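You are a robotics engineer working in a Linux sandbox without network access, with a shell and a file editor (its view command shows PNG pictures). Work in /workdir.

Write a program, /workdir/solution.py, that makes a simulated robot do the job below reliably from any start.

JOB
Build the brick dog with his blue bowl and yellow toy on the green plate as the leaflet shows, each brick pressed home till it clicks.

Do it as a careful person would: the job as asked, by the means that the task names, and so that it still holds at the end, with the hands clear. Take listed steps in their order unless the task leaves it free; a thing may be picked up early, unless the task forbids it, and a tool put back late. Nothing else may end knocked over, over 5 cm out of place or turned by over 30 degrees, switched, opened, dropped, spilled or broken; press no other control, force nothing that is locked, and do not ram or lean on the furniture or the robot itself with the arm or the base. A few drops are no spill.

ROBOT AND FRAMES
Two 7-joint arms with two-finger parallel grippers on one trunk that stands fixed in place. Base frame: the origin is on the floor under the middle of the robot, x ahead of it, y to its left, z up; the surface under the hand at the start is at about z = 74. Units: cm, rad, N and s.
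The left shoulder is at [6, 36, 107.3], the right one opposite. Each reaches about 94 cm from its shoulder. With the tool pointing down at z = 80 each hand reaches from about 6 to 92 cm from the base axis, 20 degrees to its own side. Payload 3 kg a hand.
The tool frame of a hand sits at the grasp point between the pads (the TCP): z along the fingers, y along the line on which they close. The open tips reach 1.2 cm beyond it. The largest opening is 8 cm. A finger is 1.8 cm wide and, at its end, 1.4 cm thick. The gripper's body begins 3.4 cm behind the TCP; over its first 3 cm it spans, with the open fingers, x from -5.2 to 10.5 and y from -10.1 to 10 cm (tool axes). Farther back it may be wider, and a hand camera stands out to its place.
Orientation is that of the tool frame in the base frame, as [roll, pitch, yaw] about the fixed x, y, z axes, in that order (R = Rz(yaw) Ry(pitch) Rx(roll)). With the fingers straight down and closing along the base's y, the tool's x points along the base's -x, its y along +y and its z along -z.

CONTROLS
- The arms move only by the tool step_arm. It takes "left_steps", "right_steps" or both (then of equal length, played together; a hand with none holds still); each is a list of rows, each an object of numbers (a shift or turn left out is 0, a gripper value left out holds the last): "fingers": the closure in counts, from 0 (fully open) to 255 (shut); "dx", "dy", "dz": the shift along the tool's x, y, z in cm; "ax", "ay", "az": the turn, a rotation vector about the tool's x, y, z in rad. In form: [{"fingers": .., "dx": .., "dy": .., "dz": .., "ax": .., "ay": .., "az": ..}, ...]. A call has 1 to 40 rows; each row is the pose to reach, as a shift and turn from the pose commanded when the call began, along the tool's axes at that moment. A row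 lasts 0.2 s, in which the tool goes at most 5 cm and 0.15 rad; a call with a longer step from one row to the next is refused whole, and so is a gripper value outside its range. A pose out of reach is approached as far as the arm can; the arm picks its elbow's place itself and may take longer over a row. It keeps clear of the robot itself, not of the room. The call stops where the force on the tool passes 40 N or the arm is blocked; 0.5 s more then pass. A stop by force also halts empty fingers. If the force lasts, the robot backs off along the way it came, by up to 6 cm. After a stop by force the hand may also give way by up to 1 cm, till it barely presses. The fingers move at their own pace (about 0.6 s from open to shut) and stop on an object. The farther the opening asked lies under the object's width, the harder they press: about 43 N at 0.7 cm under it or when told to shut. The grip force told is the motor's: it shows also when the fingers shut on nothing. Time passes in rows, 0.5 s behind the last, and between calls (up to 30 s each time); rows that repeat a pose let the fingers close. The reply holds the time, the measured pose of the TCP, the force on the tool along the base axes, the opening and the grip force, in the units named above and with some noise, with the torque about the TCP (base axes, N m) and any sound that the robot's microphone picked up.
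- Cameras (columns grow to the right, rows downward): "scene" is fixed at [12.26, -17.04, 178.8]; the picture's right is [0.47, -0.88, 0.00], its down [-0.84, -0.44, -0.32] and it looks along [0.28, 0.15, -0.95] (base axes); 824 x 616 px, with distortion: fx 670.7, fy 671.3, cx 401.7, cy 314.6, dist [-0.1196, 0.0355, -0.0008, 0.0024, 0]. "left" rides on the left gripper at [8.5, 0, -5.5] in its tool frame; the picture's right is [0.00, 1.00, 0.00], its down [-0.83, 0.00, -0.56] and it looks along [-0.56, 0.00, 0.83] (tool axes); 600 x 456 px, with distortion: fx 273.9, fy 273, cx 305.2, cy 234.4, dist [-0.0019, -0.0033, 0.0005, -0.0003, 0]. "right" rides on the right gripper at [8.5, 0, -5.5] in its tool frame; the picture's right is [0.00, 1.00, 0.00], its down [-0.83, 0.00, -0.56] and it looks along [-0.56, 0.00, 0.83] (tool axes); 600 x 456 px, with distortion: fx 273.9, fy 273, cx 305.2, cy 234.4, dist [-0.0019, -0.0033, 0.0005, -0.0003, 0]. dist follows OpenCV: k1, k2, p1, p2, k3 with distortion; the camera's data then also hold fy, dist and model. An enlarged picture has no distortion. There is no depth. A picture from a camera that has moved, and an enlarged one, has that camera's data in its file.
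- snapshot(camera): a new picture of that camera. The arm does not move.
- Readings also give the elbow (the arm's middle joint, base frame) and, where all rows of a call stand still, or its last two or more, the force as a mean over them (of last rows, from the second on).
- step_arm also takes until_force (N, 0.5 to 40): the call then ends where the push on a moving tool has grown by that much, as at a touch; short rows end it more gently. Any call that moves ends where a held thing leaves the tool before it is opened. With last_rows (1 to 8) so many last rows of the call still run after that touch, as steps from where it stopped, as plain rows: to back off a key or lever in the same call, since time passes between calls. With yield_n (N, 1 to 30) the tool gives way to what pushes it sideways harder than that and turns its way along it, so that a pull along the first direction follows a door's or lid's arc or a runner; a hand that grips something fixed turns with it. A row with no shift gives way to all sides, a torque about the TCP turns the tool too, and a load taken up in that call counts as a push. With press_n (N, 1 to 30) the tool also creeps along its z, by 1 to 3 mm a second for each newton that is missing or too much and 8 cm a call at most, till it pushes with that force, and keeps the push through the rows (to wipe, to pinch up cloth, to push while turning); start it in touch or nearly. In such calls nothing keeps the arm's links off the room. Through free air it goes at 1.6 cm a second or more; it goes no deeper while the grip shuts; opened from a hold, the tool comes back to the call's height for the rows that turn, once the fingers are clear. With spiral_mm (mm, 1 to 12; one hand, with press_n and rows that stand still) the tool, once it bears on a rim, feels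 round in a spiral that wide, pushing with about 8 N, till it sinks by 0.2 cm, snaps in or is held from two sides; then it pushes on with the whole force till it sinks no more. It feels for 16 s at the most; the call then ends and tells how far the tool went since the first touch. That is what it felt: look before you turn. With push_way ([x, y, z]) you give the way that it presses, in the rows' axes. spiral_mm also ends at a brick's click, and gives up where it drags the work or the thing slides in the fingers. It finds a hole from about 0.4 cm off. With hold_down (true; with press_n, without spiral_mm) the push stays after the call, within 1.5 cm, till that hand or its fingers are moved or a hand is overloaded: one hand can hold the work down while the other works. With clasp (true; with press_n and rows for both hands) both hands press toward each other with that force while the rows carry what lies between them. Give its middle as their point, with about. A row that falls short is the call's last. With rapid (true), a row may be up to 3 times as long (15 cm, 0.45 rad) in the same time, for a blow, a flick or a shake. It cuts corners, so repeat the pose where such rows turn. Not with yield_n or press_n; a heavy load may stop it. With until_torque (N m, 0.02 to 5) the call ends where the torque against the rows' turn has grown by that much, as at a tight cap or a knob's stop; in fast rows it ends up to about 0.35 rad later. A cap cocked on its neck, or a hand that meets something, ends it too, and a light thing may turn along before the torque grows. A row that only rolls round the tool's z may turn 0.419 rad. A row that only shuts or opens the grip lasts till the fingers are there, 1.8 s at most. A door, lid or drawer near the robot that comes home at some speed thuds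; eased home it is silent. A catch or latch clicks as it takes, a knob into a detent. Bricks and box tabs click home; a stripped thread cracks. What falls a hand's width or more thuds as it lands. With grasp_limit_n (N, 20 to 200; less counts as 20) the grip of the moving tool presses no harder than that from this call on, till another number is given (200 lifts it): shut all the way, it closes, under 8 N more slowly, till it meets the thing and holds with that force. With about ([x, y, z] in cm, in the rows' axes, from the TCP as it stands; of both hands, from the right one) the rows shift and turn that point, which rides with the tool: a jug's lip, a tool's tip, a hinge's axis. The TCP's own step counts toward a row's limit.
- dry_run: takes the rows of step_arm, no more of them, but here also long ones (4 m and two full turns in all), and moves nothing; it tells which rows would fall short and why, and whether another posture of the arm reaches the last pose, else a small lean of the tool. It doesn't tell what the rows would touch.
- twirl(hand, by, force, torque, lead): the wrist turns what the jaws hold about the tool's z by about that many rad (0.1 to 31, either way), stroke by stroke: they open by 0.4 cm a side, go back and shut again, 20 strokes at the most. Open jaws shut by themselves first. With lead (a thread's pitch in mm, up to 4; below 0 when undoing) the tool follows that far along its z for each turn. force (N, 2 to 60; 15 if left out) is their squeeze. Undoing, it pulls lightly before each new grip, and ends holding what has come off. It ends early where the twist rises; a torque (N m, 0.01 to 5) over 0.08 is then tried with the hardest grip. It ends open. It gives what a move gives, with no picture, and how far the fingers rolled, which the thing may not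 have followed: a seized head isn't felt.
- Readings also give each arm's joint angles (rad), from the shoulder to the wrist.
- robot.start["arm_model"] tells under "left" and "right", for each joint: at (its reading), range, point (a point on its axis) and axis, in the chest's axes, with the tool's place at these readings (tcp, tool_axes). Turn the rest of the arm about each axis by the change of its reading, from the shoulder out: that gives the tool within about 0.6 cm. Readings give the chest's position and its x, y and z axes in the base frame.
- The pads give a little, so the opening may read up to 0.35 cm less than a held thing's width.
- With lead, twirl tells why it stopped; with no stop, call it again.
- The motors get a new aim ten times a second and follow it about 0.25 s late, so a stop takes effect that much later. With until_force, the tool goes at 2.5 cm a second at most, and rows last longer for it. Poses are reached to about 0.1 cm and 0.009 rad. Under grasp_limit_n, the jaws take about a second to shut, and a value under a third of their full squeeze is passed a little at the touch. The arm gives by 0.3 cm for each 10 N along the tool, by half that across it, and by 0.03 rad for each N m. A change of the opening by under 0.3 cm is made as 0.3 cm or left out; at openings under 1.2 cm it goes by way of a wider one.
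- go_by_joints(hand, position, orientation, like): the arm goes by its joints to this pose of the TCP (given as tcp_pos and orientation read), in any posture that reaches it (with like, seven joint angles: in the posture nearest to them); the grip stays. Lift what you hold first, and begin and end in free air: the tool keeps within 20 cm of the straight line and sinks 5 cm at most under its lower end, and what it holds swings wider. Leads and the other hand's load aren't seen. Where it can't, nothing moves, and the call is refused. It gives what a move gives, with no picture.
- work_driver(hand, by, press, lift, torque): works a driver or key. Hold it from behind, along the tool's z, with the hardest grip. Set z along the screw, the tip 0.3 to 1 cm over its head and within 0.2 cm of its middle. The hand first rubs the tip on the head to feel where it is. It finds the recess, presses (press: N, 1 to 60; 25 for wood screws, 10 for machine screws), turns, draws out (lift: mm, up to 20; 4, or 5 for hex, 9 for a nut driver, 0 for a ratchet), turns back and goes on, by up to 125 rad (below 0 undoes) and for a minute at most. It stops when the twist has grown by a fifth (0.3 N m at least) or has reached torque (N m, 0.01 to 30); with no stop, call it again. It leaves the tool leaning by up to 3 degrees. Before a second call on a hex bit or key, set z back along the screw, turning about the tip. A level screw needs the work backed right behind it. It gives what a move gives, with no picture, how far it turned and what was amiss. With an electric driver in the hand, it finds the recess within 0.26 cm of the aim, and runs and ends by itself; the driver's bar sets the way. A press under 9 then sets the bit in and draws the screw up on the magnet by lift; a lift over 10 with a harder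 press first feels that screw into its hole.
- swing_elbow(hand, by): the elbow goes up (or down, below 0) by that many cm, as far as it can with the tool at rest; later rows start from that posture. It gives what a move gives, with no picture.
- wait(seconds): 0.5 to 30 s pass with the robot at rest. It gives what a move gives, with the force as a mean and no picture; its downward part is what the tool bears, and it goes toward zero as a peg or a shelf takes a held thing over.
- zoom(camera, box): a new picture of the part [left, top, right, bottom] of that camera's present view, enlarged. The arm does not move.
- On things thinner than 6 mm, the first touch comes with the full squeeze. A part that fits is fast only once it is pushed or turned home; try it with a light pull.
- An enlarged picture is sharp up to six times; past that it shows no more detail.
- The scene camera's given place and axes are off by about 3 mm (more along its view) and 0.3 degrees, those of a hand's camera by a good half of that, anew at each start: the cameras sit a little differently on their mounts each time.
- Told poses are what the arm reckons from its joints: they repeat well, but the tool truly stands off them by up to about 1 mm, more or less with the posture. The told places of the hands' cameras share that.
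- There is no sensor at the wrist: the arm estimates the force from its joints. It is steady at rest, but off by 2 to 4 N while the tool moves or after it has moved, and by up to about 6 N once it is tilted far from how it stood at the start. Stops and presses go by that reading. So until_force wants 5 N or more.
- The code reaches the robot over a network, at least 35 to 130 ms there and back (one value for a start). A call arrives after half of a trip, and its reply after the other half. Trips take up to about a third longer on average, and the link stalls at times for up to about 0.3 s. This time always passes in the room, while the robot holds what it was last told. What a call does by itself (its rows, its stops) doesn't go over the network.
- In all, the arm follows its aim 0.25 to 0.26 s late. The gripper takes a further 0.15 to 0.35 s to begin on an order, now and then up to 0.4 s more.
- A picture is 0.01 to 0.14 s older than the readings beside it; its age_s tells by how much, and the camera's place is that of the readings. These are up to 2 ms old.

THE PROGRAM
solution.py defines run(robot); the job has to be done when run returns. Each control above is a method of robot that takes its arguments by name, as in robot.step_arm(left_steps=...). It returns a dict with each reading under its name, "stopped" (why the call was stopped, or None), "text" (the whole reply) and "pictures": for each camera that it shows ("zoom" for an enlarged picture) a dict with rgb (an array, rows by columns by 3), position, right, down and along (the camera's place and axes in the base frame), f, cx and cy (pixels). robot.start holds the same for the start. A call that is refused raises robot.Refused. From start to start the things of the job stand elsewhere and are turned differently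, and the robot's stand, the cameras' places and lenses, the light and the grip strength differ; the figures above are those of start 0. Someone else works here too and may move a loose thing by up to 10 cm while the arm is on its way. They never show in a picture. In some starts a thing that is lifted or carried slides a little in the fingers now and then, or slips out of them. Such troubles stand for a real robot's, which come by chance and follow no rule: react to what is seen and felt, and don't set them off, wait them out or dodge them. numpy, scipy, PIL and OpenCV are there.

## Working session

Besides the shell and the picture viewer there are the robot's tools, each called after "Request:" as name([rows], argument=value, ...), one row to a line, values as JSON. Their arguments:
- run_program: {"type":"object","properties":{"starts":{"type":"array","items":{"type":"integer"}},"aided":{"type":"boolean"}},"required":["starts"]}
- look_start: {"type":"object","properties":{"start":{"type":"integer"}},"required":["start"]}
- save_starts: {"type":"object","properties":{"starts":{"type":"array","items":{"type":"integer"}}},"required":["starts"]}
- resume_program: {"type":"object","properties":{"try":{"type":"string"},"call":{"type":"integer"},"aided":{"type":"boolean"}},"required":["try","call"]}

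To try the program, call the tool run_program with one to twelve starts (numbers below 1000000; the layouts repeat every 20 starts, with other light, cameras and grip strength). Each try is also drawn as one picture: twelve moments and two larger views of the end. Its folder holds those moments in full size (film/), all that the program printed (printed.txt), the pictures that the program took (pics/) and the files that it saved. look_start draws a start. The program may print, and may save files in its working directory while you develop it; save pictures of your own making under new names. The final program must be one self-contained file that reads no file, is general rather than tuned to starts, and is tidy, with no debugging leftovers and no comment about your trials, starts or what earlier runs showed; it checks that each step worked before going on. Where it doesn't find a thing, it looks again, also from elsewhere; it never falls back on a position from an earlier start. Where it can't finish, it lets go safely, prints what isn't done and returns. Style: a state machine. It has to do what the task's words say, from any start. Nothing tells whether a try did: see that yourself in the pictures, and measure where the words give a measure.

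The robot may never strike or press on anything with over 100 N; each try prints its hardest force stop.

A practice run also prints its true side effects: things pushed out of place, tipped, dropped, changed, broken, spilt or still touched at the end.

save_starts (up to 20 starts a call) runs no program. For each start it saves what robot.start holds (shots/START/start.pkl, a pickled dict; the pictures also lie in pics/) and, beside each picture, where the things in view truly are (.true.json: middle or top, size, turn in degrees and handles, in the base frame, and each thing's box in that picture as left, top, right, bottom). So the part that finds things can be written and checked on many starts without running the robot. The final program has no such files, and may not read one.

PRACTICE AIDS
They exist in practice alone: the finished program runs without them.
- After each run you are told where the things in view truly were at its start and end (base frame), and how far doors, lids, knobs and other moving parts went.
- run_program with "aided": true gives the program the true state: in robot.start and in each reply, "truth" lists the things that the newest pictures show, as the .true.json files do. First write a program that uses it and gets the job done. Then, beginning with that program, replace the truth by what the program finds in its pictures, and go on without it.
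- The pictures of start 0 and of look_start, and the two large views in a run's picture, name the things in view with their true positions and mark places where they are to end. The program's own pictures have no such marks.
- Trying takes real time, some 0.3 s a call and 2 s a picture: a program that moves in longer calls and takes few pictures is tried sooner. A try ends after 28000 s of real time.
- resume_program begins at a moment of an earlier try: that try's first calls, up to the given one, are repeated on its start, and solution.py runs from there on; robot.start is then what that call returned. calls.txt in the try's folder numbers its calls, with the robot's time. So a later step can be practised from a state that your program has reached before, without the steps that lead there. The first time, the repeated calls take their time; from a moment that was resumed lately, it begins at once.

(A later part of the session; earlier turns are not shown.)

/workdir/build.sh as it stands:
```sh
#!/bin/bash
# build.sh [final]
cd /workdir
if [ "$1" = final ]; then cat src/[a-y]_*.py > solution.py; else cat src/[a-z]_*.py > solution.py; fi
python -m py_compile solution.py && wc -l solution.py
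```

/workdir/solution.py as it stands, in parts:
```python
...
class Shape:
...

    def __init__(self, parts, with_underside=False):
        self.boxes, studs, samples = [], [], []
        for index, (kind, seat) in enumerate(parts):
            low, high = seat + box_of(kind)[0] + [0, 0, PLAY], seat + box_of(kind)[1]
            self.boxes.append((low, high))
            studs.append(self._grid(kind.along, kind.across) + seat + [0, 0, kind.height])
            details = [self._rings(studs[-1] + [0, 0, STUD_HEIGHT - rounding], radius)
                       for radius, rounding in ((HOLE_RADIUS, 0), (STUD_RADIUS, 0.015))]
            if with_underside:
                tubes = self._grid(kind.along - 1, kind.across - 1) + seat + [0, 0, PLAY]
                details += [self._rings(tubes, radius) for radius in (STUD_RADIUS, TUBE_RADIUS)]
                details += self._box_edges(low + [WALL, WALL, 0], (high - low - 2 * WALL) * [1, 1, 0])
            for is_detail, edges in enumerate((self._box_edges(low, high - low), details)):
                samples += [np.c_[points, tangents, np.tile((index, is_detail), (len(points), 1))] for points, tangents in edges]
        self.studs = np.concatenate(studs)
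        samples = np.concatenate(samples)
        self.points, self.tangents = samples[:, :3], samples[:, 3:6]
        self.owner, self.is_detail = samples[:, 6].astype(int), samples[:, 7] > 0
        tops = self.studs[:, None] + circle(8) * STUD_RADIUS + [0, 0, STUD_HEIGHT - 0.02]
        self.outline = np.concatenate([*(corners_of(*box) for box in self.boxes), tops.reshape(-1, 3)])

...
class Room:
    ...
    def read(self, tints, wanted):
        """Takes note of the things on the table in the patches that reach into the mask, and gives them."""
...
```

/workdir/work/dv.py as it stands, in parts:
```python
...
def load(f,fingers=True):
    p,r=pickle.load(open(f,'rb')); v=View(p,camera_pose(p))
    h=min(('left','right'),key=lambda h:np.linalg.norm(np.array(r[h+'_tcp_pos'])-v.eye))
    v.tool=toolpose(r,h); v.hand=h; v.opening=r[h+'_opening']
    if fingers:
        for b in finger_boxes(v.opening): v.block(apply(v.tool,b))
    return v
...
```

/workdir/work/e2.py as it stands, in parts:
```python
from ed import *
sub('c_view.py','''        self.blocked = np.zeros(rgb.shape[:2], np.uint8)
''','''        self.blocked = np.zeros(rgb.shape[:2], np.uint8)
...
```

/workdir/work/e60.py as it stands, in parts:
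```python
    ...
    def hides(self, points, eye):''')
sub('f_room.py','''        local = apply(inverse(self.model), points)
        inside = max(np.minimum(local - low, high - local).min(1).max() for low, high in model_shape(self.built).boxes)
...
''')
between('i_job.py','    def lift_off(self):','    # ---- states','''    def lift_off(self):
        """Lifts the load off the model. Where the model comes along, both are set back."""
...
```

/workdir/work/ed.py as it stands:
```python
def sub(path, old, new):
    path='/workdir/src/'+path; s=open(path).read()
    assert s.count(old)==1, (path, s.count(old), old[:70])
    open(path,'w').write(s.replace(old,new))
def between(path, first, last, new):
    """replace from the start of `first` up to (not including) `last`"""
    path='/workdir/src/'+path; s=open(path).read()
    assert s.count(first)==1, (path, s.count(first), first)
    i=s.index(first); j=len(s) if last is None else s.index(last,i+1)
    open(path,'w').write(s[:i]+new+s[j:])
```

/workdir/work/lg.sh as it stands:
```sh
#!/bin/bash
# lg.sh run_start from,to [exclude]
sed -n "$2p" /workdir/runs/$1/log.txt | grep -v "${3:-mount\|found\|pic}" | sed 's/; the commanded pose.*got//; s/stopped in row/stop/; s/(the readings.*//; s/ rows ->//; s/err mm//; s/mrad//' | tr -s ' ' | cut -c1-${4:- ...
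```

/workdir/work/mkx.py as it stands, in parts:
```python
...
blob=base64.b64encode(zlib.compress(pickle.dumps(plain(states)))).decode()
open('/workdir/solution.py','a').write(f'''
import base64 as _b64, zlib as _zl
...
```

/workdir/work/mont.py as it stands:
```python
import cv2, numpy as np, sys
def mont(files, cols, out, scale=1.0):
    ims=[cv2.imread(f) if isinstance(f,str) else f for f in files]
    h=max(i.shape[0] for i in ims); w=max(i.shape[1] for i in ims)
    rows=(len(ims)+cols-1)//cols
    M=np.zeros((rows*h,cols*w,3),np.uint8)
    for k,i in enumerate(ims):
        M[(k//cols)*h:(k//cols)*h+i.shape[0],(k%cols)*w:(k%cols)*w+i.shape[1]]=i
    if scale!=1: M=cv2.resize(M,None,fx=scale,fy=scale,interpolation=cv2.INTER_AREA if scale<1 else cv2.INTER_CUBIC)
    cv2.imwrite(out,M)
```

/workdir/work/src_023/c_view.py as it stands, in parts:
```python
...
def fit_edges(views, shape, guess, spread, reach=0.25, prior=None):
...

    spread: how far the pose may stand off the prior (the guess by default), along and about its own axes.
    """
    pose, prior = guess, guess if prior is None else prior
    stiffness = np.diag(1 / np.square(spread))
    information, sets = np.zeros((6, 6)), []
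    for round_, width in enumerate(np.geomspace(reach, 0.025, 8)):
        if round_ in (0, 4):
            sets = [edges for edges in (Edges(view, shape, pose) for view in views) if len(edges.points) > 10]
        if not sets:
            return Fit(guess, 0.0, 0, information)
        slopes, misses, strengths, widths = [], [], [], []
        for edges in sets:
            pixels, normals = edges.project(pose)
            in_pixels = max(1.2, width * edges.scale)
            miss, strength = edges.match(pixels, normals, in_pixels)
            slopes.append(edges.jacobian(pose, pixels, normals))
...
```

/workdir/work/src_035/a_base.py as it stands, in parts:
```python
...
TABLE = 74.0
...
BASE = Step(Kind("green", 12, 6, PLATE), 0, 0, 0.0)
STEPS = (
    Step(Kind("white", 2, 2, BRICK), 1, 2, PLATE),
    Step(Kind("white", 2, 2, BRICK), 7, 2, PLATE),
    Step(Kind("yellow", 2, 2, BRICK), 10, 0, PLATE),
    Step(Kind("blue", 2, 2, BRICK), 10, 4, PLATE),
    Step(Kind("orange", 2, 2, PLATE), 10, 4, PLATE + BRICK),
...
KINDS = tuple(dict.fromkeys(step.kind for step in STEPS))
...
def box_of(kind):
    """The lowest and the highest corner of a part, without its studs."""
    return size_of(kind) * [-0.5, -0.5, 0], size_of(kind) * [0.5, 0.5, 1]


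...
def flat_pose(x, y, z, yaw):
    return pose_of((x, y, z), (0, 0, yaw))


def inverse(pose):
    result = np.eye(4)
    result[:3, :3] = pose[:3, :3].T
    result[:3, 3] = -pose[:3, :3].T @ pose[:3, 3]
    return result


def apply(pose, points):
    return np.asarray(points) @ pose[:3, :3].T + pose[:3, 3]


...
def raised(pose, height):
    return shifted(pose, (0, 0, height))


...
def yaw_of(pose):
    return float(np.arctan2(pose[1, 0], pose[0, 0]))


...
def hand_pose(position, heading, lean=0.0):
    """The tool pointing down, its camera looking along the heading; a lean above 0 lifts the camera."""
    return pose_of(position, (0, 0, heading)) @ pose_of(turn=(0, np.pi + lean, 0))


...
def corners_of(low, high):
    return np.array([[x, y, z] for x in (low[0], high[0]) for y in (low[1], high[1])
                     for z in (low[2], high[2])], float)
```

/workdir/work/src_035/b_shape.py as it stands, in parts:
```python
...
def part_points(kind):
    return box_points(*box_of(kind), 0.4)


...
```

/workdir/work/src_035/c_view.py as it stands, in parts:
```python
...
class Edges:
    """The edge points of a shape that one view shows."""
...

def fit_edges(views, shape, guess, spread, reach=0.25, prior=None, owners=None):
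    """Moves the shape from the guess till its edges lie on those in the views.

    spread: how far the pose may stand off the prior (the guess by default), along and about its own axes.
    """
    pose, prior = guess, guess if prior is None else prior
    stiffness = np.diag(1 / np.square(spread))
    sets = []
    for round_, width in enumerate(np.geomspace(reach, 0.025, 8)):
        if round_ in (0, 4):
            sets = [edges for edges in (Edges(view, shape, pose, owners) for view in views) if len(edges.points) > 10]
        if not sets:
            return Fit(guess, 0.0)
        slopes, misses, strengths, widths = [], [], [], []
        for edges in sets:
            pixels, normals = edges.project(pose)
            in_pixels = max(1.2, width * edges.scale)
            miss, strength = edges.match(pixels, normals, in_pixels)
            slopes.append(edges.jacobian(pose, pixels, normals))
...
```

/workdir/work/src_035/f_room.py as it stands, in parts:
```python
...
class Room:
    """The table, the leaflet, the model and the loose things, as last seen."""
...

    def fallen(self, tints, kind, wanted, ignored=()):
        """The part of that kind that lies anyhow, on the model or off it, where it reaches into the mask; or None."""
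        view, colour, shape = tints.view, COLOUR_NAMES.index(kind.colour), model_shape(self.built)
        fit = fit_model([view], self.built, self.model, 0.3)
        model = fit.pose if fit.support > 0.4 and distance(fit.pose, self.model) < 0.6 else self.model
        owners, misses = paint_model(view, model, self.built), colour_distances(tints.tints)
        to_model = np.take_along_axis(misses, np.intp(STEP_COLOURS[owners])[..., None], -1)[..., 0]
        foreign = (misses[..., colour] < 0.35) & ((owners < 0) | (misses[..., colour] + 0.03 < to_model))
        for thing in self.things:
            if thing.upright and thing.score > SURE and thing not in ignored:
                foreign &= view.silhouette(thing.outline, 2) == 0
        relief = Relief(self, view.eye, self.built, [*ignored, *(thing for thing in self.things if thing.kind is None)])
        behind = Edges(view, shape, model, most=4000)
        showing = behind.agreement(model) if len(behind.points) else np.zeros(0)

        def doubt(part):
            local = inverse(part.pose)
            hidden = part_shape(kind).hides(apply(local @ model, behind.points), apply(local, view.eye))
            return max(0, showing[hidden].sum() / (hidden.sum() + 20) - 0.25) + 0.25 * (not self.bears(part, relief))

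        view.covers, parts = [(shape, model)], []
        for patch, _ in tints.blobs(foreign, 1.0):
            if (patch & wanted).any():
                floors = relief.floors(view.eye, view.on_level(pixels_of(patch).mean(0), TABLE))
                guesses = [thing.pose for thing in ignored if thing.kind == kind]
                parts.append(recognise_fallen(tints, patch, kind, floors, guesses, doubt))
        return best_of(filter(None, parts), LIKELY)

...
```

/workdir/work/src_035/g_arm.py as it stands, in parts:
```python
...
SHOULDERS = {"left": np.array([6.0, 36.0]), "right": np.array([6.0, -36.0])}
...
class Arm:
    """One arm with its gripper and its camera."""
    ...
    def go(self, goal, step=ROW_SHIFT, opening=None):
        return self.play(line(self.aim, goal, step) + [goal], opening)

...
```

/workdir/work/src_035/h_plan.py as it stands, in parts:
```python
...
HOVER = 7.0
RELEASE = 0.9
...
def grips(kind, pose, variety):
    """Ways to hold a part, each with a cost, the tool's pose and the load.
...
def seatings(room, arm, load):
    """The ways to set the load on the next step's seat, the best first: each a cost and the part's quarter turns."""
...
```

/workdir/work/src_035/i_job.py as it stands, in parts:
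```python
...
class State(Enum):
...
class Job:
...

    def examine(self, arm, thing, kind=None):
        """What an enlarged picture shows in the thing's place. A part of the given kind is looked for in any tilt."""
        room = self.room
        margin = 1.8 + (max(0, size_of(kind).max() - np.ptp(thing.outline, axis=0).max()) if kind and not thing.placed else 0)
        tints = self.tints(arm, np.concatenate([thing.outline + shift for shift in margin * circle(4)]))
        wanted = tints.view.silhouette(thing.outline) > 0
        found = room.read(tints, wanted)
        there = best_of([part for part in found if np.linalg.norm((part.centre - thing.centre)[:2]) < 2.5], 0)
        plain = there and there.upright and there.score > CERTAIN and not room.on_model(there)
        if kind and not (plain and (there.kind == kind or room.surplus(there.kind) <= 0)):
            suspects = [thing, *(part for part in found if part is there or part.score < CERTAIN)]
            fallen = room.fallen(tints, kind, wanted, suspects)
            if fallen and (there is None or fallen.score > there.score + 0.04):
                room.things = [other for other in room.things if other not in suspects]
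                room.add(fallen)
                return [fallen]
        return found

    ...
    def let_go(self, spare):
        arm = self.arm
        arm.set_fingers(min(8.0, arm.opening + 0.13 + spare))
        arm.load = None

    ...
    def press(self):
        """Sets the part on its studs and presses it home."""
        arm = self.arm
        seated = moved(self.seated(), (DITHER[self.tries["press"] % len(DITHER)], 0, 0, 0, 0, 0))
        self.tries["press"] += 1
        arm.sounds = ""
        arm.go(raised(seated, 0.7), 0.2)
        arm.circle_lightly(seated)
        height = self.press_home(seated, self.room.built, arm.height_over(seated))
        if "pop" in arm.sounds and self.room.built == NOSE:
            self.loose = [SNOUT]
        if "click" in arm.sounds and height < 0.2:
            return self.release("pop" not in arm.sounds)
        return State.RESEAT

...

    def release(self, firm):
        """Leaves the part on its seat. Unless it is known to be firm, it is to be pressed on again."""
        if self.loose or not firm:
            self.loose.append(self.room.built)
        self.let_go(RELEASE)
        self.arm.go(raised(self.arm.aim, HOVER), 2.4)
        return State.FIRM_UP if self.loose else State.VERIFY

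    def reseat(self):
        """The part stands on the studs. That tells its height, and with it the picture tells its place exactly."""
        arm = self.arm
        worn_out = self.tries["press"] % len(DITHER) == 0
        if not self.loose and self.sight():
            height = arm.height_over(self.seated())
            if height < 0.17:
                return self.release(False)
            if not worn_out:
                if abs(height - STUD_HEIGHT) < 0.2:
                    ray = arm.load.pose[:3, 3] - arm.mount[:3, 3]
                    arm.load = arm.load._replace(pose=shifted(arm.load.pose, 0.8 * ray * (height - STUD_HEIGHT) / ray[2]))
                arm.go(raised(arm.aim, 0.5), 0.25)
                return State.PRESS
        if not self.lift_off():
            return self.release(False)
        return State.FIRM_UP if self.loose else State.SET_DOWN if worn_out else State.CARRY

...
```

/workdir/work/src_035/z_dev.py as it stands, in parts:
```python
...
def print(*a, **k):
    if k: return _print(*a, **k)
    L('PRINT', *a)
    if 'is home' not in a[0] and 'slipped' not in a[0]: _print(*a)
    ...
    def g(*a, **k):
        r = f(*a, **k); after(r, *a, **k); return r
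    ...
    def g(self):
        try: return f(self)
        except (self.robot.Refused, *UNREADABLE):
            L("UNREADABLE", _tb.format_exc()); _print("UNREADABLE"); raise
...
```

```bash
cd /workdir && for r in 033 034 035; do for f in runs/${r}_start*/log.txt; do awk -v f=$f '/^ *[0-9.]+ [A-Z_]+ [0-9]/{st=$2" "$3} / pop/{print f, NR, st, $3, $4, $NF}' $f; done; done | cut -c6-; work/lg.sh 035_start61 829,868 "mount\|pic" 130; echo; work/lg.sh 035_start62 983,1012 "mount\|pic" 130
```

```text
035_start61/log.txt 776 PRESS 13 3 rows pop
035_start67/log.txt 276 PRESS 3 2 rows pop
 549.2 l 4 [ 36.51 -24.31 86.1 ] h-159 [ 0.1 -0.5 0.3] [-1 -2 3] F [2.3, -1.3, 0.4] o 3.11 j1.0/-0.9/-1.2 
 550.7 l 5 [ 36.51 -24.31 84.1 ] h-159 [0.4 0.3 0.3] [-1 -1 3] F [2.7, -0.8, -0.1] o 3.11 j1.0/-1.0/-1.2 until
 550.7 load mm[0. 0. 0.] [0 0 0] sup 0.83 in hand [ 0.03 -0. 1.31]
 550.7 model [41.80 -22.34 73.98 y-159.3] mm[-0.1 0.4 -0.2] [ 0 0 -1] sup 0.85
 550.7 PRESS 14 black 1x2 plate
 552.4 l 4 [ 36.53 -24.33 83.67] h-159 [ 0.3 0.2 -0.4] [ 0 -2 2] F [2.7, -1.1, 1.0] o 3.11 j1.0/-1.0/-1.2 
 553.5 l 3 [ 36.53 -24.33 83.22] h-159 [ 0.4 0.3 -2.3] [-3 -1 0] F [1.9, 0.6, 6.8] o 3.11 j1.0/-1.0/-1.2 
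 556.3 l 11 [ 36.53 -24.33 83.35] h-159 [ 0.5 0.3 -0.8] [ 0 -2 2] F [2.4, -0.3, 2.5] o 3.11 j1.0/-1.0/-1.2 
 557.6 l 4 [ 36.49 -24.24 82.92] h-159 [ 0.1 0.3 -2.7] [-3 -1 2] F [3.0, -1.8, 5.3] o 3.11 j1.0/-1.0/-1.2 click 
 558.8 l 3 [ 36.47 -24.22 82.68] h-159 [ 0.1 0.7 -5. ] [-3 1 2] F [1.2, 0.2, 10.5] o 3.11 j1.0/-1.0/-1.2 
 559.7 l 2 [ 36.47 -24.22 82.67] h-159 [ 0.1 0.7 -5.1] [-3 1 2] F [1.3, 0.2, 10.5] o 3.11 j1.0/-1.0/-1.2 
 560.7 l 2 [ 36.53 -24.33 83.15] h-159 [ 0.1 -0.5 -0.4] [ 0 -1 2] F [2.2, -0.4, 0.6] o 3.11 j1.0/-1.0/-1.2 
 560.7 RESEAT 14 black 1x2 plate
 560.7 load mm[ 0.4 0. -2.1] [0 0 0] sup 0.75 in hand [-0.01 0. 1.52]
 560.7 model [41.80 -22.30 74.02 y-159.6] mm[-0.2 -0.3 0.3] [-1 2 -5] sup 0.82
 561.9 l 1 [ 36.53 -24.33 83.15] h-159 [ 0.1 -0.5 -0.4] [ 0 -1 2] F [2.0, -0.5, 0.0] o 4.12 j1.0/-1.0/-1.2 
 563.3 l 4 [ 36.53 -24.31 90.17] h-159 [-0.4 -0.2 -0.4] [ 0 -1 2] F [2.5, -1.0, 0.5] o 4.12 j1.1/-0.9/-1.2 
 563.3 FIRM_UP 14 black 1x2 plate
 564.2 l 2 [ 36.54 -24.27 88.95] h-159 [-0.1 0.5 0. ] [ 1 -2 1] F [3.0, -0.5, -0.4] o 0.0 j1.0/-0.9/-1.2 
 565.8 l 5 [ 36.54 -24.27 84.95] h-159 [0.7 0.1 0.5] [ 1 -2 1] F [2.1, -1.2, 0.6] o 0.0 j1.0/-0.9/-1.2 
 567.7 l 7 [ 36.49 -24.17 83.86] h-159 [ 0.2 -0.1 -0.7] [-2 -2 1] F [2.0, -1.3, 2.3] o 0.0 j1.0/-1.0/-1.2 
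 569.1 l 4 [ 36.48 -24.16 83.42] h-159 [-0. 0.3 -4.8] [-2 -2 -1] F [0.6, 2.4, 11.2] o 0.0 j1.0/-1.0/-1.2 
 570.0 l 2 [ 36.48 -24.16 83.39] h-159 [-0.1 0.4 -5.1] [-2 -2 -1] F [0.6, 2.3, 11.3] o 0.0 j1.0/-1.0/-1.2 
 571.0 l 2 [ 36.54 -24.27 83.87] h-159 [ 0.1 -0.5 -0.4] [ 1 -2 1] F [1.6, -0.1, 3.7] o 0.0 j1.0/-1.0/-1.2 
 572.3 l 4 [ 36.54 -24.27 88.95] h-159 [-0.1 -0.1 -0.2] [ 1 -2 1] F [0.8, -0.9, 0.0] o 0.0 j1.0/-0.9/-1.2 
 573.5 l 1 [ 36.54 -24.27 88.96] h-159 [-0. -0. -0.1] [ 0 -2 1] F [0.8, -0.9, 0.1] o 4.12 j1.0/-0.9/-1.2 
 573.5 VERIFY 14 black 1x2 plate
 573.5 model [41.80 -22.31 74.01 y-159.8] mm[ 0. 0.1 -0.1] [ 1 -1 -2] sup 0.82
 573.5 PRINT 15 of 17: the black 1x2 plate is home.
 573.5 model [41.81 -22.31 74.00 y-159.8] mm[ 0. 0.1 -0.1] [ 1 -2 -2] sup 0.82
 573.5 model [44.80 -21.20 74.01 y20.3] mm[-0. -0.5 0.1] [ 0 0 -1] sup 0.68
 573.5 model [44.80 -21.20 74.01 y-159.8] mm[0. 0.5 0.1] [ 1 0 -1] sup 0.59
 573.5 found ('[41.81 -22.31 74.00 y-159.8]', 'agree 0.94')
 573.5 CHOOSE 15 brown 2x2 brick

 667.7 load mm[ 1.3 0. -0.8] [0 0 0] sup 0.80 in hand [-0.06 -0. 1.44]
 667.7 model [45.22 -21.55 74.02 y39.6] mm[-0. -0.1 0.2] [1 0 2] sup 0.86
 667.7 PRESS 14 black 1x2 plate
 669.3 r 3 [ 49.49 -18.02 83.83] h40 [ 0.6 0. -0.6] [2 0 1] F [0.8, 1.8, 1.2] o 3.12 j0.1/-0.0/-0.3 
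 671.2 r 3 [ 49.49 -18.02 83.38] h40 [ 0.2 -0.3 -0.9] [ 4 -2 0] F [1.8, 1.9, 4.3] o 3.12 j0.1/-0.0/-0.3 
 674.0 r 11 [ 49.49 -18.02 83.37] h40 [ 0.3 -0.5 -1. ] [ 4 -2 2] F [-0.2, 0.9, 3.1] o 3.12 j0.1/-0.0/-0.3 
 675.2 r 3 [ 49.4 -18.06 83.11] h40 [-0.5 -0.6 -3.4] [ 2 -5 1] F [0.4, 1.1, 8.7] o 3.12 j0.1/-0.0/-0.3 
 676.2 r 2 [ 49.4 -18.06 83.09] h40 [-0.5 -0.4 -3.6] [ 4 -5 1] F [0.5, 1.5, 8.8] o 3.12 j0.1/-0.0/-0.3 
 677.2 r 2 [ 49.49 -18.02 83.42] h40 [ 0.8 -0.2 -0.2] [ 3 -2 1] F [-1.0, 1.3, 3.3] o 3.12 j0.1/-0.0/-0.3 
 677.2 RESEAT 14 black 1x2 plate
 677.2 load mm[-0.8 -0. 0.5] [0 0 0] sup 0.77 in hand [ 0.01 -0. 1.39]
 677.2 model [45.22 -21.51 74.03 y39.6] mm[0.2 0.3 0.1] [0 0 0] sup 0.83
 678.9 r 3 [ 49.49 -18.02 83.92] h40 [ 1.4 -0.3 0.4] [2 0 1] F [0.7, 1.7, -2.0] o 3.12 j0.1/-0.0/-0.3 
 678.9 PRESS 14 black 1x2 plate
 680.0 r 3 [ 49.6 -17.89 83.73] h40 [ 0.4 -0.2 0.1] [ 2 -2 2] F [0.8, 2.2, -0.6] o 3.12 j0.1/-0.0/-0.3 
 681.2 r 3 [ 49.6 -17.89 83.28] h40 [ 0.3 -0.3 -0.6] [ 2 -2 2] F [0.5, 2.0, 3.5] o 3.12 j0.0/-0.0/-0.3 
 684.0 r 11 [ 49.6 -17.89 83.24] h40 [-0.6 -0.4 -0.7] [ 2 -2 2] F [0.7, 1.4, 3.1] o 3.12 j0.0/-0.0/-0.3 
 685.2 r 3 [ 49.52 -17.92 82.95] h40 [-0.7 -0.1 -1.4] [ 3 -2 2] F [1.4, 1.5, 4.3] o 3.12 j0.0/-0.0/-0.3 
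 686.4 r 3 [ 49.52 -17.92 82.73] h40 [-0.7 -0.2 -3.2] [ 4 -2 1] F [0.3, 2.4, 8.0] o 3.12 j0.0/-0.0/-0.3 click 
 687.4 r 2 [ 49.6 -17.89 83.02] h40 [ 0.3 0.2 -0.4] [2 0 1] F [0.1, 1.5, 0.9] o 3.12 j0.0/-0.0/-0.3 
 688.6 r 1 [ 49.6 -17.89 83.02] h40 [ 0.3 0.1 -0.3] [2 0 1] F [0.0, 1.6, 0.3] o 4.1 j0.0/-0.0/-0.3 
 690.0 r 4 [ 49.59 -17.89 90.03] h40 [-0.7 -0.6 0.1] [1 0 1] F [-1.0, 2.6, -2.2] o 4.1 j0.0/-0.0/-0.3 
 690.0 VERIFY 14 black 1x2 plate
```

View /workdir/runs/035_start62/film.png

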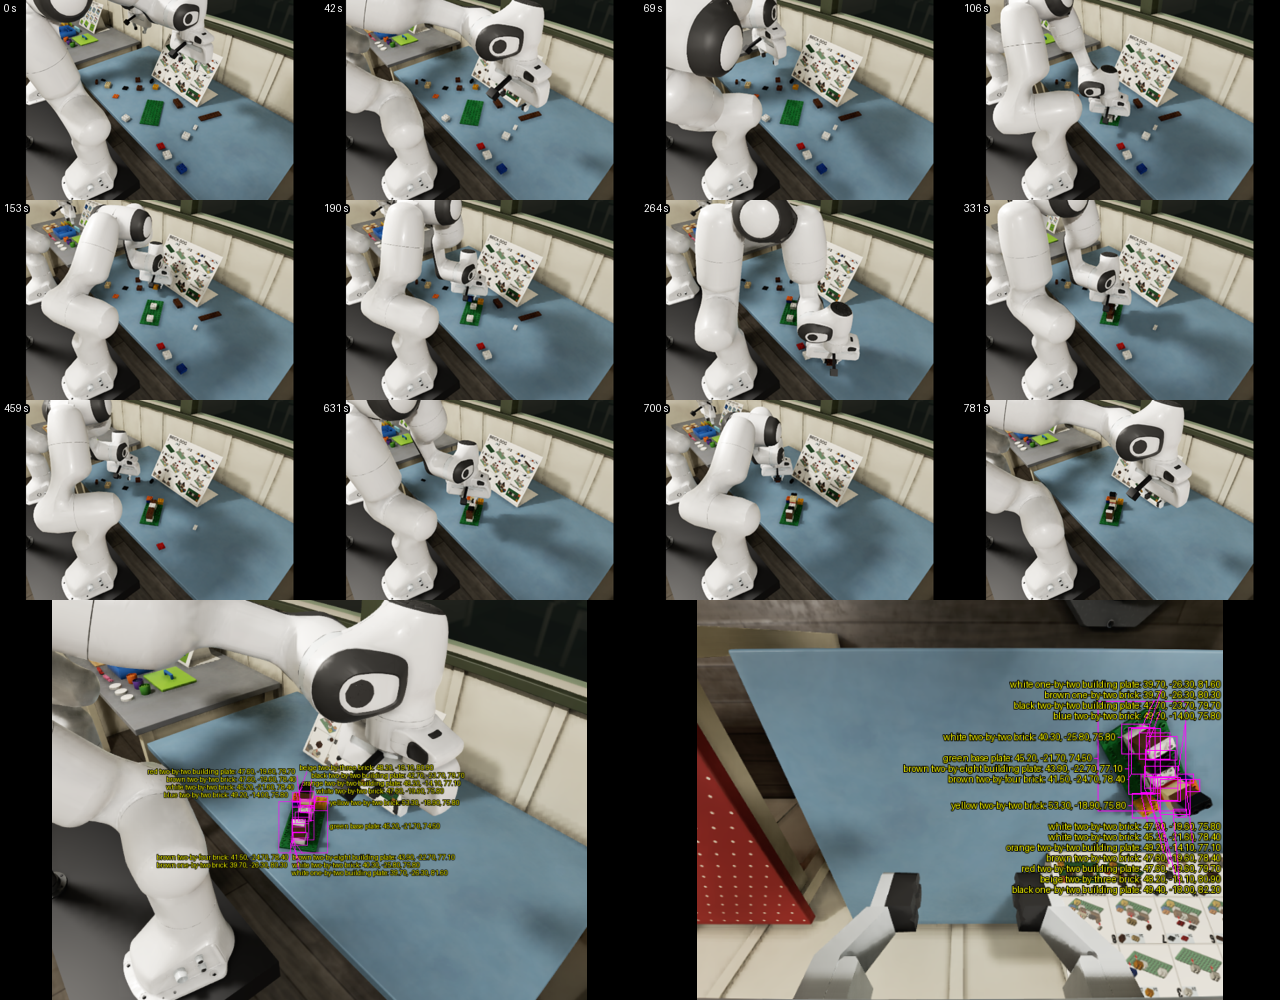

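```bash
cd /workdir && work/lg.sh 035_start62 505,640 "mount\|pic\|found\|load mm\|model \[" 130 | head -90
```

```text
 344.8 r 1 [ 41.74 -24.66 79.06] h40 [ 0.2 0.4 -0.4] [ 4 -5 3] F [0.9, 0.6, -1.3] o 4.1 j0.1/-0.1/-0.3 
 346.2 r 4 [ 41.72 -24.65 86.08] h40 [ 0.4 0.1 -0.4] [ 3 -4 2] F [0.1, 1.6, -1.3] o 4.1 j0.1/0.0/-0.4 
 346.2 VERIFY 6 brown 2x4 brick
 346.2 PRINT 7 of 17: the brown 2x4 brick is home.
 346.2 CHOOSE 7 white 2x2 brick
 346.2 plan right white 2x2 brick cost 1.6 ready True cpu 0.0
 346.2 APPROACH 7 white 2x2 brick
 349.1 r 8 [ 35.73 -49.12 82.86] h70 [-0.1 -0.4 0. ] [ 1 -3 -5] F [-1.9, 1.9, -0.8] o 4.79 j-0.3/-0.0/-1.6 
 349.1 + white 2x2 brick [32.55 -47.57 74.01 y70.2] 0.92 
 349.1 GRASP 7 white 2x2 brick
 352.2 r 2 [ 32.55 -47.57 81.86] h70 [-0.4 0.2 0.2] [-1 2 -3] F [0.6, 0.1, 0.1] o 4.79 j-1.1/-0.5/-1.3 
 352.2 dry run: falls short
 352.2 CHOOSE 7 white 2x2 brick
 352.2 plan right white 2x2 brick cost 1.9 ready True cpu 0.0
 352.2 APPROACH 7 white 2x2 brick
 358.7 r 25 [ 35.8 -48.98 82.86] h-110 [-0.4 -0.1 -0.3] [-4 2 1] F [-1.7, 1.6, -1.4] o 4.79 j-0.8/-0.2/1.6 
 358.7 + white 2x2 brick [32.56 -47.62 74.00 y69.9] 0.95 
 358.7 GRASP 7 white 2x2 brick
 360.7 r 2 [ 32.56 -47.62 81.86] h-110 [ 0.1 0.3 -0.1] [-4 2 -4] F [1.0, 2.1, -0.8] o 4.79 j-1.1/-0.5/1.8 
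 360.7 dry run: falls short
 360.7 CHOOSE 7 white 2x2 brick
 360.7 plan right white 2x2 brick cost 4.3 ready True cpu 0.0
 360.7 APPROACH 7 white 2x2 brick
 364.1 r 13 [ 35.78 -49.02 82.86] h-20 [ 0.2 0.1 -0.3] [4 5 0] F [-0.8, 1.7, -1.1] o 3.99 j-1.4/-0.5/0.3 
 364.1 + white 2x2 brick [32.54 -47.61 74.00 y70.1] 0.96 
 364.1 GRASP 7 white 2x2 brick
 365.8 r 2 [ 32.54 -47.61 81.86] h-20 [-0.3 -0. 0.3] [4 5 4] F [1.0, 1.3, 0.4] o 3.99 j-1.3/-0.6/0.4 
 365.8 dry run: falls short
 365.8 CHOOSE 7 white 2x2 brick
 365.8 plan right white 2x2 brick cost 7.9 ready True cpu 0.0
 365.8 APPROACH 7 white 2x2 brick
 372.3 r 25 [ 35.78 -49.02 82.86] h160 [ 0.2 -0.1 -0.3] [ 1 -3 -4] F [-0.4, 2.1, -1.1] o 3.99 j-1.6/-0.9/-2.6 
 372.3 + white 2x2 brick [32.53 -47.62 74.03 y70.2] 0.91 
 372.3 GRASP 7 white 2x2 brick
 374.8 r 2 [ 32.53 -47.62 81.86] h160 [-0.5 -0.1 0.2] [-1 0 0] F [-1.3, 1.4, -1.0] o 3.99 j-1.4/-0.7/-2.7 
 374.8 dry run: falls short
 374.8 CHOOSE 7 white 2x2 brick
 374.8 plan right white 2x2 brick cost 13.0 ready False cpu 0.0
 374.8 APPROACH 7 white 2x2 brick
 378.3 r 13 [ 35.67 -49.26 82.83] h70 [-0.1 -0.5 -0.1] [-1 3 -2] F [-0.8, 2.8, -1.7] o 4.79 j-1.3/-0.4/-1.4 
 378.3 + white 2x2 brick [32.51 -47.60 74.02 y70.1] 0.92 
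 378.3 GRASP 7 white 2x2 brick
 380.6 r 3 [ 32.43 -47.81 81.83] h70 [-0.6 -0.1 -0. ] [2 4 3] F [-0.2, 1.5, -2.2] o 4.79 j-1.5/-0.2/-1.7 
 382.2 r 4 [ 32.43 -47.81 78.83] h70 [-0.1 -0.2 0. ] [ 1 -2 1] F [-1.1, 1.0, 0.6] o 4.79 j-2.1/-0.2/-1.8 
 384.2 r 7 [ 32.43 -47.81 75.83] h70 [ 0.1 0.1 -0. ] [ 1 -2 3] F [0.3, 2.0, -0.4] o 4.79 j-2.5/-0.2/-1.8 until
 386.0 r 1 [ 32.43 -47.81 75.83] h70 [-0. 0.1 0. ] [1 0 1] F [0.4, 1.8, -0.4] o 3.12 j-2.5/-0.2/-1.8 
 387.4 r 4 [ 32.43 -47.81 79.83] h70 [-0.3 0.3 0. ] [1 0 3] F [-1.2, 1.1, -1.9] o 3.12 j-1.9/-0.2/-1.7 
 387.4 CARRY 7 white 2x2 brick
 387.4 SET_DOWN 7 white 2x2 brick
 390.5 r 10 [ 36.95 -48.18 80.74] h135 [ 0.2 -0.2 0. ] [ 1 0 -1] F [-2.6, 2.6, -0.6] o 3.12 j-2.0/-0.5/-2.4 
 390.5 + lump [ 6.96 13.41] [31.44 14.67 74.00 y0.0] 0.00 
 392.0 r 2 [ 36.93 -48.17 78.54] h135 [ 0.2 0.2 -0.3] [ 1 0 -1] F [0.0, 0.7, -0.7] o 3.12 j-2.2/-0.6/-2.4 
 394.0 r 7 [ 36.93 -48.17 75.79] h135 [-0.3 0.3 -0. ] [ 1 0 -1] F [-0.8, 2.6, 2.0] o 3.12 j-2.3/-0.8/-2.3 until
 394.0 + white 2x2 brick [36.71 -48.00 74.00 y135.0] 1.00 
 395.0 r 1 [ 36.92 -48.17 75.79] h135 [-0.3 0.2 -0. ] [ 1 0 -1] F [-0.9, 2.6, 1.6] o 4.9 j-2.3/-0.8/-2.3 
 396.4 r 4 [ 36.91 -48.17 82.79] h135 [ 0.1 -0.5 -0.2] [ 1 0 -1] F [-0.2, 0.4, -0.1] o 4.9 j-1.8/-0.4/-2.5 
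 396.4 CHOOSE 7 white 2x2 brick
 396.4 plan right white 2x2 brick cost 0.5 ready True cpu 0.0
 396.4 APPROACH 7 white 2x2 brick
 403.1 r 25 [ 36.71 -48. 82.86] h-45 [ 0. -0.4 0.3] [ 4 4 -3] F [-0.1, 3.3, -0.6] o 4.9 j-0.9/-0.1/0.5 
 403.1 + white 2x2 brick [36.70 -47.96 74.01 y44.8] 0.97 
 403.1 GRASP 7 white 2x2 brick
 405.0 r 3 [ 36.7 -47.96 78.86] h-45 [-0.6 0. -0.7] [ 2 4 -1] F [-2.1, 1.9, 0.5] o 4.9 j-0.5/0.7/-0.1 
 407.0 r 7 [ 36.7 -47.96 75.86] h-45 [ 0.3 -0. 0.2] [4 4 1] F [-1.4, 1.3, 1.0] o 4.9 j-0.2/1.0/-0.3 until
 408.7 r 1 [ 36.69 -47.95 75.85] h-45 [ 0.2 -0. 0.2] [3 3 1] F [-1.5, 1.2, 0.9] o 3.08 j-0.2/1.0/-0.3 
 410.1 r 4 [ 36.7 -47.96 79.86] h-45 [-0.2 -0. 0.2] [ 2 -6 1] F [-0.1, 3.2, -2.7] o 3.08 j-0.6/0.6/0.0 
 410.1 CARRY 7 white 2x2 brick
 413.5 r 12 [ 45.41 -21.59 85.02] h40 [ 0. 0.3 -0.4] [ 1 -5 1] F [-0.7, 2.3, -2.3] o 3.08 j-0.3/0.1/-0.4 
 413.5 ALIGN 7 white 2x2 brick
 415.4 r 4 [ 45.63 -21.38 82.11] h40 [ 0.7 -0.4 0.4] [ 0 -5 0] F [-0.3, 1.4, -0.7] o 3.08 j-0.3/0.2/-0.5 
 417.0 r 5 [ 45.63 -21.38 80.11] h40 [ 0.3 -0.1 -0.2] [ 0 -5 0] F [-1.4, 2.6, 0.9] o 3.08 j-0.3/0.3/-0.5 until
 417.0 PRESS 7 white 2x2 brick
 418.8 r 4 [ 45.38 -21.58 79.74] h40 [-0.1 0.2 0.1] [ 1 -4 2] F [-0.2, 1.8, -0.1] o 3.08 j-0.3/0.3/-0.6 
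 420.0 r 3 [ 45.38 -21.58 79.29] h40 [-0.1 0.5 -0.7] [ 1 -4 4] F [-0.8, 2.0, 3.8] o 3.08 j-0.3/0.3/-0.6 
 422.8 r 11 [ 45.38 -21.58 79.26] h40 [-0.7 0. -0.9] [ 1 -4 4] F [0.3, 1.9, 2.8] o 3.08 j-0.3/0.3/-0.6 
 424.2 r 4 [ 45.25 -21.63 78.81] h40 [-2.1 -0.2 -3.7] [ 3 -9 2] F [2.2, 4.0, 8.0] o 3.08 j-0.2/0.3/-0.6 
 425.2 r 2 [ 45.25 -21.63 78.64] h40 [-1.5 0. -3.9] [ 3 -9 2] F [1.3, 4.3, 8.8] o 3.08 j-0.2/0.3/-0.6 click 
 426.2 r 2 [ 45.38 -21.58 79. ] h40 [-0.3 0.4 -0.3] [ 2 -5 1] F [-1.1, 3.0, 3.7] o 3.08 j-0.2/0.3/-0.6 
 427.4 r 1 [ 45.38 -21.58 79. ] h40 [-0.5 0.4 0.5] [3 3 2] F [-0.2, 2.8, 0.4] o 4.1 j-0.3/0.3/-0.6 
 428.8 r 4 [ 45.38 -21.55 85.98] h40 [ 0.1 -0.5 -0.1] [4 3 1] F [-0.1, 2.5, -2.4] o 4.1 j-0.4/0.0/-0.4 
 428.8 VERIFY 7 white 2x2 brick
 428.8 PRINT 8 of 17: the white 2x2 brick is home.
 428.8 CHOOSE 8 brown 2x2 brick
 428.8 plan right brown 2x2 brick cost 0.0 ready True cpu 0.0
 428.8 APPROACH 8 brown 2x2 brick
 431.2 r 7 [52.61 -0.04 82.86] h42 [-0.1 0.8 -0.1] [-2 2 -4] F [-0.9, 1.9, -1.4] o 4.79 j-0.2/0.2/-0.2 
 431.2 + brown 2x2 brick [52.46 0.05 73.97 y42.0] 0.95 
 431.2 GRASP 8 brown 2x2 brick
 433.6 r 3 [52.46 0.05 78.86] h42 [-0.2 0.3 -0.4] [-2 0 -1] F [1.0, 0.8, 0.0] o 4.79 j-0.2/0.2/-0.2 
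 435.6 r 7 [52.46 0.05 75.86] h42 [0.3 0.2 0.1] [-2 0 -1] F [-1.8, 1.3, 0.3] o 4.79 j-0.2/0.2/-0.2 until
```

```bash
cd /workdir/work && python - <<'E'
from ed import *
sub('i_job.py','''            return self.release("pop" not in arm.sounds)''','''            return self.release(True)''')
between('i_job.py','    def release(self, firm):','    def reseat(self):','''    def release(self, clicked):
        """Leaves the part on its seat. Unless it has clicked and nothing has popped, it is to be pressed on again."""
        self.let_go(RELEASE)
        self.arm.go(raised(self.arm.aim, HOVER), 2.4)
        if self.loose or not clicked or "pop" in self.arm.sounds:
            self.loose.append(self.room.built)
        return State.FIRM_UP if self.loose else State.VERIFY

''')
E
cat > t43.py <<'E'
from dv import *
rows=[]
for f in sorted(glob.glob('/workdir/runs/03[345]_start*/v0[23]0_*.pkl')):
    d=pickle.load(open(f,'rb'))
    n=int(f.split('start')[1].split('/')[0])%20
    if d['model'] is None or any(r[0]==n for r in rows): continue
    rows.append((n,d['model'],d['leaflet'],d['table']))
for n,m,l,t in sorted(rows,key=lambda r:r[0]):
    loc=apply(inverse(l),m[:3,3]); cs=apply(inverse(l)@m,corners_of(*box_of(BASE.kind)))
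    print(n,m[:2,3].round(0),'yaw %4.0f'%np.degrees(yaw_of(m)),'rR %.0f rL %.0f'%tuple(np.linalg.norm(m[:2,3]-SHOULDERS[s]) for s in ('right','left')),'leaflet',l[:2,3].round(0),'%.0f'%np.degrees(yaw_of(l)),'rel',loc[:2].round(0),'gap %.1f'%-cs[:,0].max(),'front %.0f'%t[:,0].min())
pickle.dump(rows,open('lay.pkl','wb'))
E
python t43.py
```

```text
0 [ 42. -20.] yaw   94 rR 39 rL 66 leaflet [66.  3.] 9 rel [-28. -19.] gap 22.2 front 23
1 [ 42. -22.] yaw   19 rR 38 rL 68 leaflet [ 75. -10.] 0 rel [-34. -12.] gap 23.1 front 28
2 [ 45. -22.] yaw   40 rR 42 rL 70 leaflet [ 67. -14.] -1 rel [-22.  -8.] gap 11.2 front 27
3 [ 46. -10.] yaw   73 rR 48 rL 62 leaflet [70. -6.] 12 rel [-24.   0.] gap 15.2 front 28
4 [56.  3.] yaw  -93 rR 63 rL 60 leaflet [ 74. -21.] 0 rel [-18.  24.] gap 12.8 front 32
5 [50. -9.] yaw   72 rR 51 rL 62 leaflet [78. -7.] -8 rel [-28.  -6.] gap 21.9 front 32
6 [ 47. -16.] yaw  162 rR 46 rL 66 leaflet [ 71. -15.] 10 rel [-24.   3.] gap 13.3 front 28
7 [57. -8.] yaw    6 rR 58 rL 67 leaflet [ 82. -21.] 2 rel [-25.  14.] gap 14.7 front 37
8 [ 42. -13.] yaw   88 rR 43 rL 61 leaflet [ 68. -23.] 12 rel [-23.  15.] gap 16.4 front 23
9 [55. -3.] yaw   82 rR 59 rL 63 leaflet [ 74. -10.] -6 rel [-20.   4.] gap 14.7 front 32
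10 [ 63. -17.] yaw   87 rR 60 rL 78 leaflet [72. 12.] 7 rel [-13. -27.] gap 6.8 front 28
11 [ 42. -31.] yaw    5 rR 36 rL 76 leaflet [ 66. -24.] -4 rel [-24.  -9.] gap 13.3 front 23
12 [ 63. -24.] yaw  169 rR 58 rL 83 leaflet [ 79. -18.] -7 rel [-15.  -8.] gap 5.0 front 32
13 [ 46. -15.] yaw -166 rR 45 rL 65 leaflet [ 76. -26.] 2 rel [-29.  12.] gap 18.7 front 28
14 [ 49. -30.] yaw    6 rR 44 rL 79 leaflet [ 71. -19.] 3 rel [-22. -10.] gap 12.1 front 24
15 [ 40. -18.] yaw -100 rR 39 rL 64 leaflet [ 68. -25.] 6 rel [-26.  11.] gap 19.1 front 23
16 [ 50. -19.] yaw  154 rR 47 rL 70 leaflet [84. -5.] 6 rel [-35. -10.] gap 24.5 front 37
17 [ 41. -17.] yaw   -3 rR 40 rL 64 leaflet [65. -6.] 12 rel [-26.  -6.] gap 15.2 front 23
18 [ 47. -15.] yaw  -83 rR 46 rL 65 leaflet [ 74. -10.] -7 rel [-26.  -8.] gap 19.2 front 28
19 [ 58. -13.] yaw -172 rR 57 rL 72 leaflet [73.  2.] -7 rel [-13. -17.] gap 2.3 front 28
```

```bash
cd /workdir/work && cat > t44.py <<'E'
from dv import *
rng=np.random.default_rng(int(sys.argv[1]))
arms=[]
for s in SHOULDERS:
    a=Arm.__new__(Arm);a.side=s;a.shoulder=SHOULDERS[s];a.aim=hand_pose((45,SHOULDERS[s][1]/2,90),0);arms.append(a)
loads={k:min(grips(k,flat_pose(0,0,74,0),0),key=lambda g:g[0])[2] for k in KINDS}
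n=bad=0
while n<150:
    R=Room();R.model=flat_pose(rng.uniform(39,65),rng.uniform(-33,6),TABLE,rng.uniform(-np.pi,np.pi))
    R.leaflet=flat_pose(rng.uniform(64,85),rng.uniform(-28,14),TABLE,np.radians(rng.uniform(-12,12)))
    cs=apply(inverse(R.leaflet)@R.model,part_points(BASE.kind))
    near=cs[np.abs(cs[:,1])<23]
    gap=-near[:,0].max() if len(near) else 99
    if gap<2 or gap>8 and rng.random()<.8: continue
    n+=1
    b=min(arms,key=lambda a:abs(np.linalg.norm(R.model[:2,3]-a.shoulder)-48)); fails=[];worst=0
    for R.built in range(17):
        ws={a:seatings(R,a,loads[STEPS[R.built].kind]) for a in arms}
        ok=[a for a in arms if ws[a] and (ws[a][0][0]<3.5 or a is b)]
        if not ok: fails.append((R.built,any(ws.values())))
        elif b not in ok: fails.append((R.built,'other'))
    if fails: bad+=1;print(R.model[:2,3].round(0),'%4.0f'%np.degrees(yaw_of(R.model)-yaw_of(R.leaflet)),'rel',apply(inverse(R.leaflet),R.model[:3,3])[:2].round(0),'gap %.1f'%gap,b.side,fails[:6])
print(n,bad)
E
timeout 550 python t44.py 1
```

```text
[61. -5.]  -39 rel [-14.   6.] gap 3.3 right [(3, False)]
[60. -7.]  108 rel [-10.  16.] gap 2.2 right [(0, False)]
150 2
```

```bash
cd /workdir && ./build.sh final && python - <<'E'
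import ast,re,collections
s=open('/workdir/solution.py').read();t=ast.parse(s)
names=collections.Counter(re.findall(r'[A-Za-z_]\w*',s))
defs=[]
for n in ast.walk(t):
    if isinstance(n,(ast.FunctionDef,ast.ClassDef)): defs.append(n.name)
    elif isinstance(n,ast.Name) and isinstance(n.ctx,ast.Store): defs.append(n.id)
    elif isinstance(n,ast.Attribute) and isinstance(n.ctx,ast.Store): defs.append(n.attr)
    elif isinstance(n,ast.alias): defs.append(n.asname or n.name)
    elif isinstance(n,ast.arg): defs.append(n.arg)
print('once',sorted({d for d in defs if names[d]==1}))
# unused locals / args
for f in ast.walk(t):
    if isinstance(f,ast.FunctionDef):
        st={n.id for n in ast.walk(f) if isinstance(n,ast.Name) and isinstance(n.ctx,ast.Store)}|{a.arg for a in f.args.args}
        ld={n.id for n in ast.walk(f) if isinstance(n,ast.Name) and isinstance(n.ctx,ast.Load)}
        u=st-ld-{'_','self'}
        if u: print(f.name,u)
# default args never overridden
calls=collections.defaultdict(list)
for n in ast.walk(t):
    if isinstance(n,ast.Call):
        nm=n.func.attr if isinstance(n.func,ast.Attribute) else getattr(n.func,'id',None); calls[nm].append(n)
for f in ast.walk(t):
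    if isinstance(f,ast.FunctionDef) and f.args.defaults and f.name!='__init__':
        args=[a.arg for a in f.args.args if a.arg!='self']
        for a in args[-len(f.args.defaults):]:
            i=args.index(a)
            used=[len(c.args)>i or any(k.arg==a for k in c.keywords) or any(isinstance(x,ast.Starred) for x in c.args) for c in calls[f.name]]
            if not any(used): print('never given',f.name,a)
            if all(used): print('always given',f.name,a)
print('long lines',[(i+1,len(l)) for i,l in enumerate(s.split('\n')) if len(l)>125])
E
./build.sh
```

```text
2292 solution.py
once ['finish', 'firm_up', 'give_up', 'hand_over', 'recover', 'reseat', 'search', 'set_down', 'take_stock', 'verify']
always given fit_edges reach
never given fit_edges owners
always given fallen ignored
always given examine kind
long lines [(171, 129), (379, 126), (1007, 132), (1501, 127), (1502, 130), (1516, 126), (1579, 126), (1719, 126), (1744, 127), (1922, 128)]
2399 solution.py
```

```bash
cd /workdir/work && python - <<'E'
from ed import *
sub('c_view.py','def fit_edges(views, shape, guess, spread, reach=0.25, prior=None, owners=None):','def fit_edges(views, shape, guess, spread, reach, prior=None):')
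sub('c_view.py','(Edges(view, shape, pose, owners) for view in views)','(Edges(view, shape, pose) for view in views)')
sub('f_room.py','def fallen(self, tints, kind, wanted, ignored=()):','def fallen(self, tints, kind, wanted, ignored):')
sub('i_job.py','def examine(self, arm, thing, kind=None):','def examine(self, arm, thing, kind):')
E
cd .. && cat src/[a-y]_*.py | awk 'length>120{print NR": "$0}' | wc -l;  cat src/[a-y]_*.py | awk 'length>125{print NR": "$0}'
```

```text
28
171:                 samples += [np.c_[points, tangents, np.tile((index, is_detail), (len(points), 1))] for points, tangents in edges]
379:             chosen = chosen[~cover.hides(apply(inverse(place) @ pose, shape.points[chosen]), apply(inverse(place), view.eye))]
1007:     for *way, margin in ((held, 0.005, (-0.25, 0.25), 0.0), (held, 0.15, (0,), 0.1), (flipped(load.kind, held), 0.005, (0,), 0.15)):
1501:                 detours = 0 if load.ready else 1 + 0.6 * load.tilt_left if load.rights_itself else 2 if load.upside_down else 4
1502:                 awkward = 14 * abs(skew) + 8 * abs(lean) + 0.3 * abs(slide) + 4 * abs(shy) + 6 * misfit + 30 * max(0, 0.45 - bite)
1516:             crowding, opening = min((relief.crowding(apply(tool, hand_points(load.width + spare))) + more, load.width + spare)
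1579:         if arm.strain(tool) > tolerated or relief.gaps(apply(tool, load.outline), margin).min() < -0.01 or refused(arm, tool):
1719:         margin = 1.8 + (max(0, size_of(kind).max() - np.ptp(thing.outline, axis=0).max()) if kind and not thing.placed else 0)
1744:         if distance(fit.pose, room.model) > 1 and tints.view.shows(tints.view.project(apply(fit.pose, outline))).mean() < 0.55:
1922:                 found.append(grasp._replace(cost=grasp.cost + DETOUR * relay + 0.15 * turn + 0.3 * (grasp.arm is not self.arm)))
```

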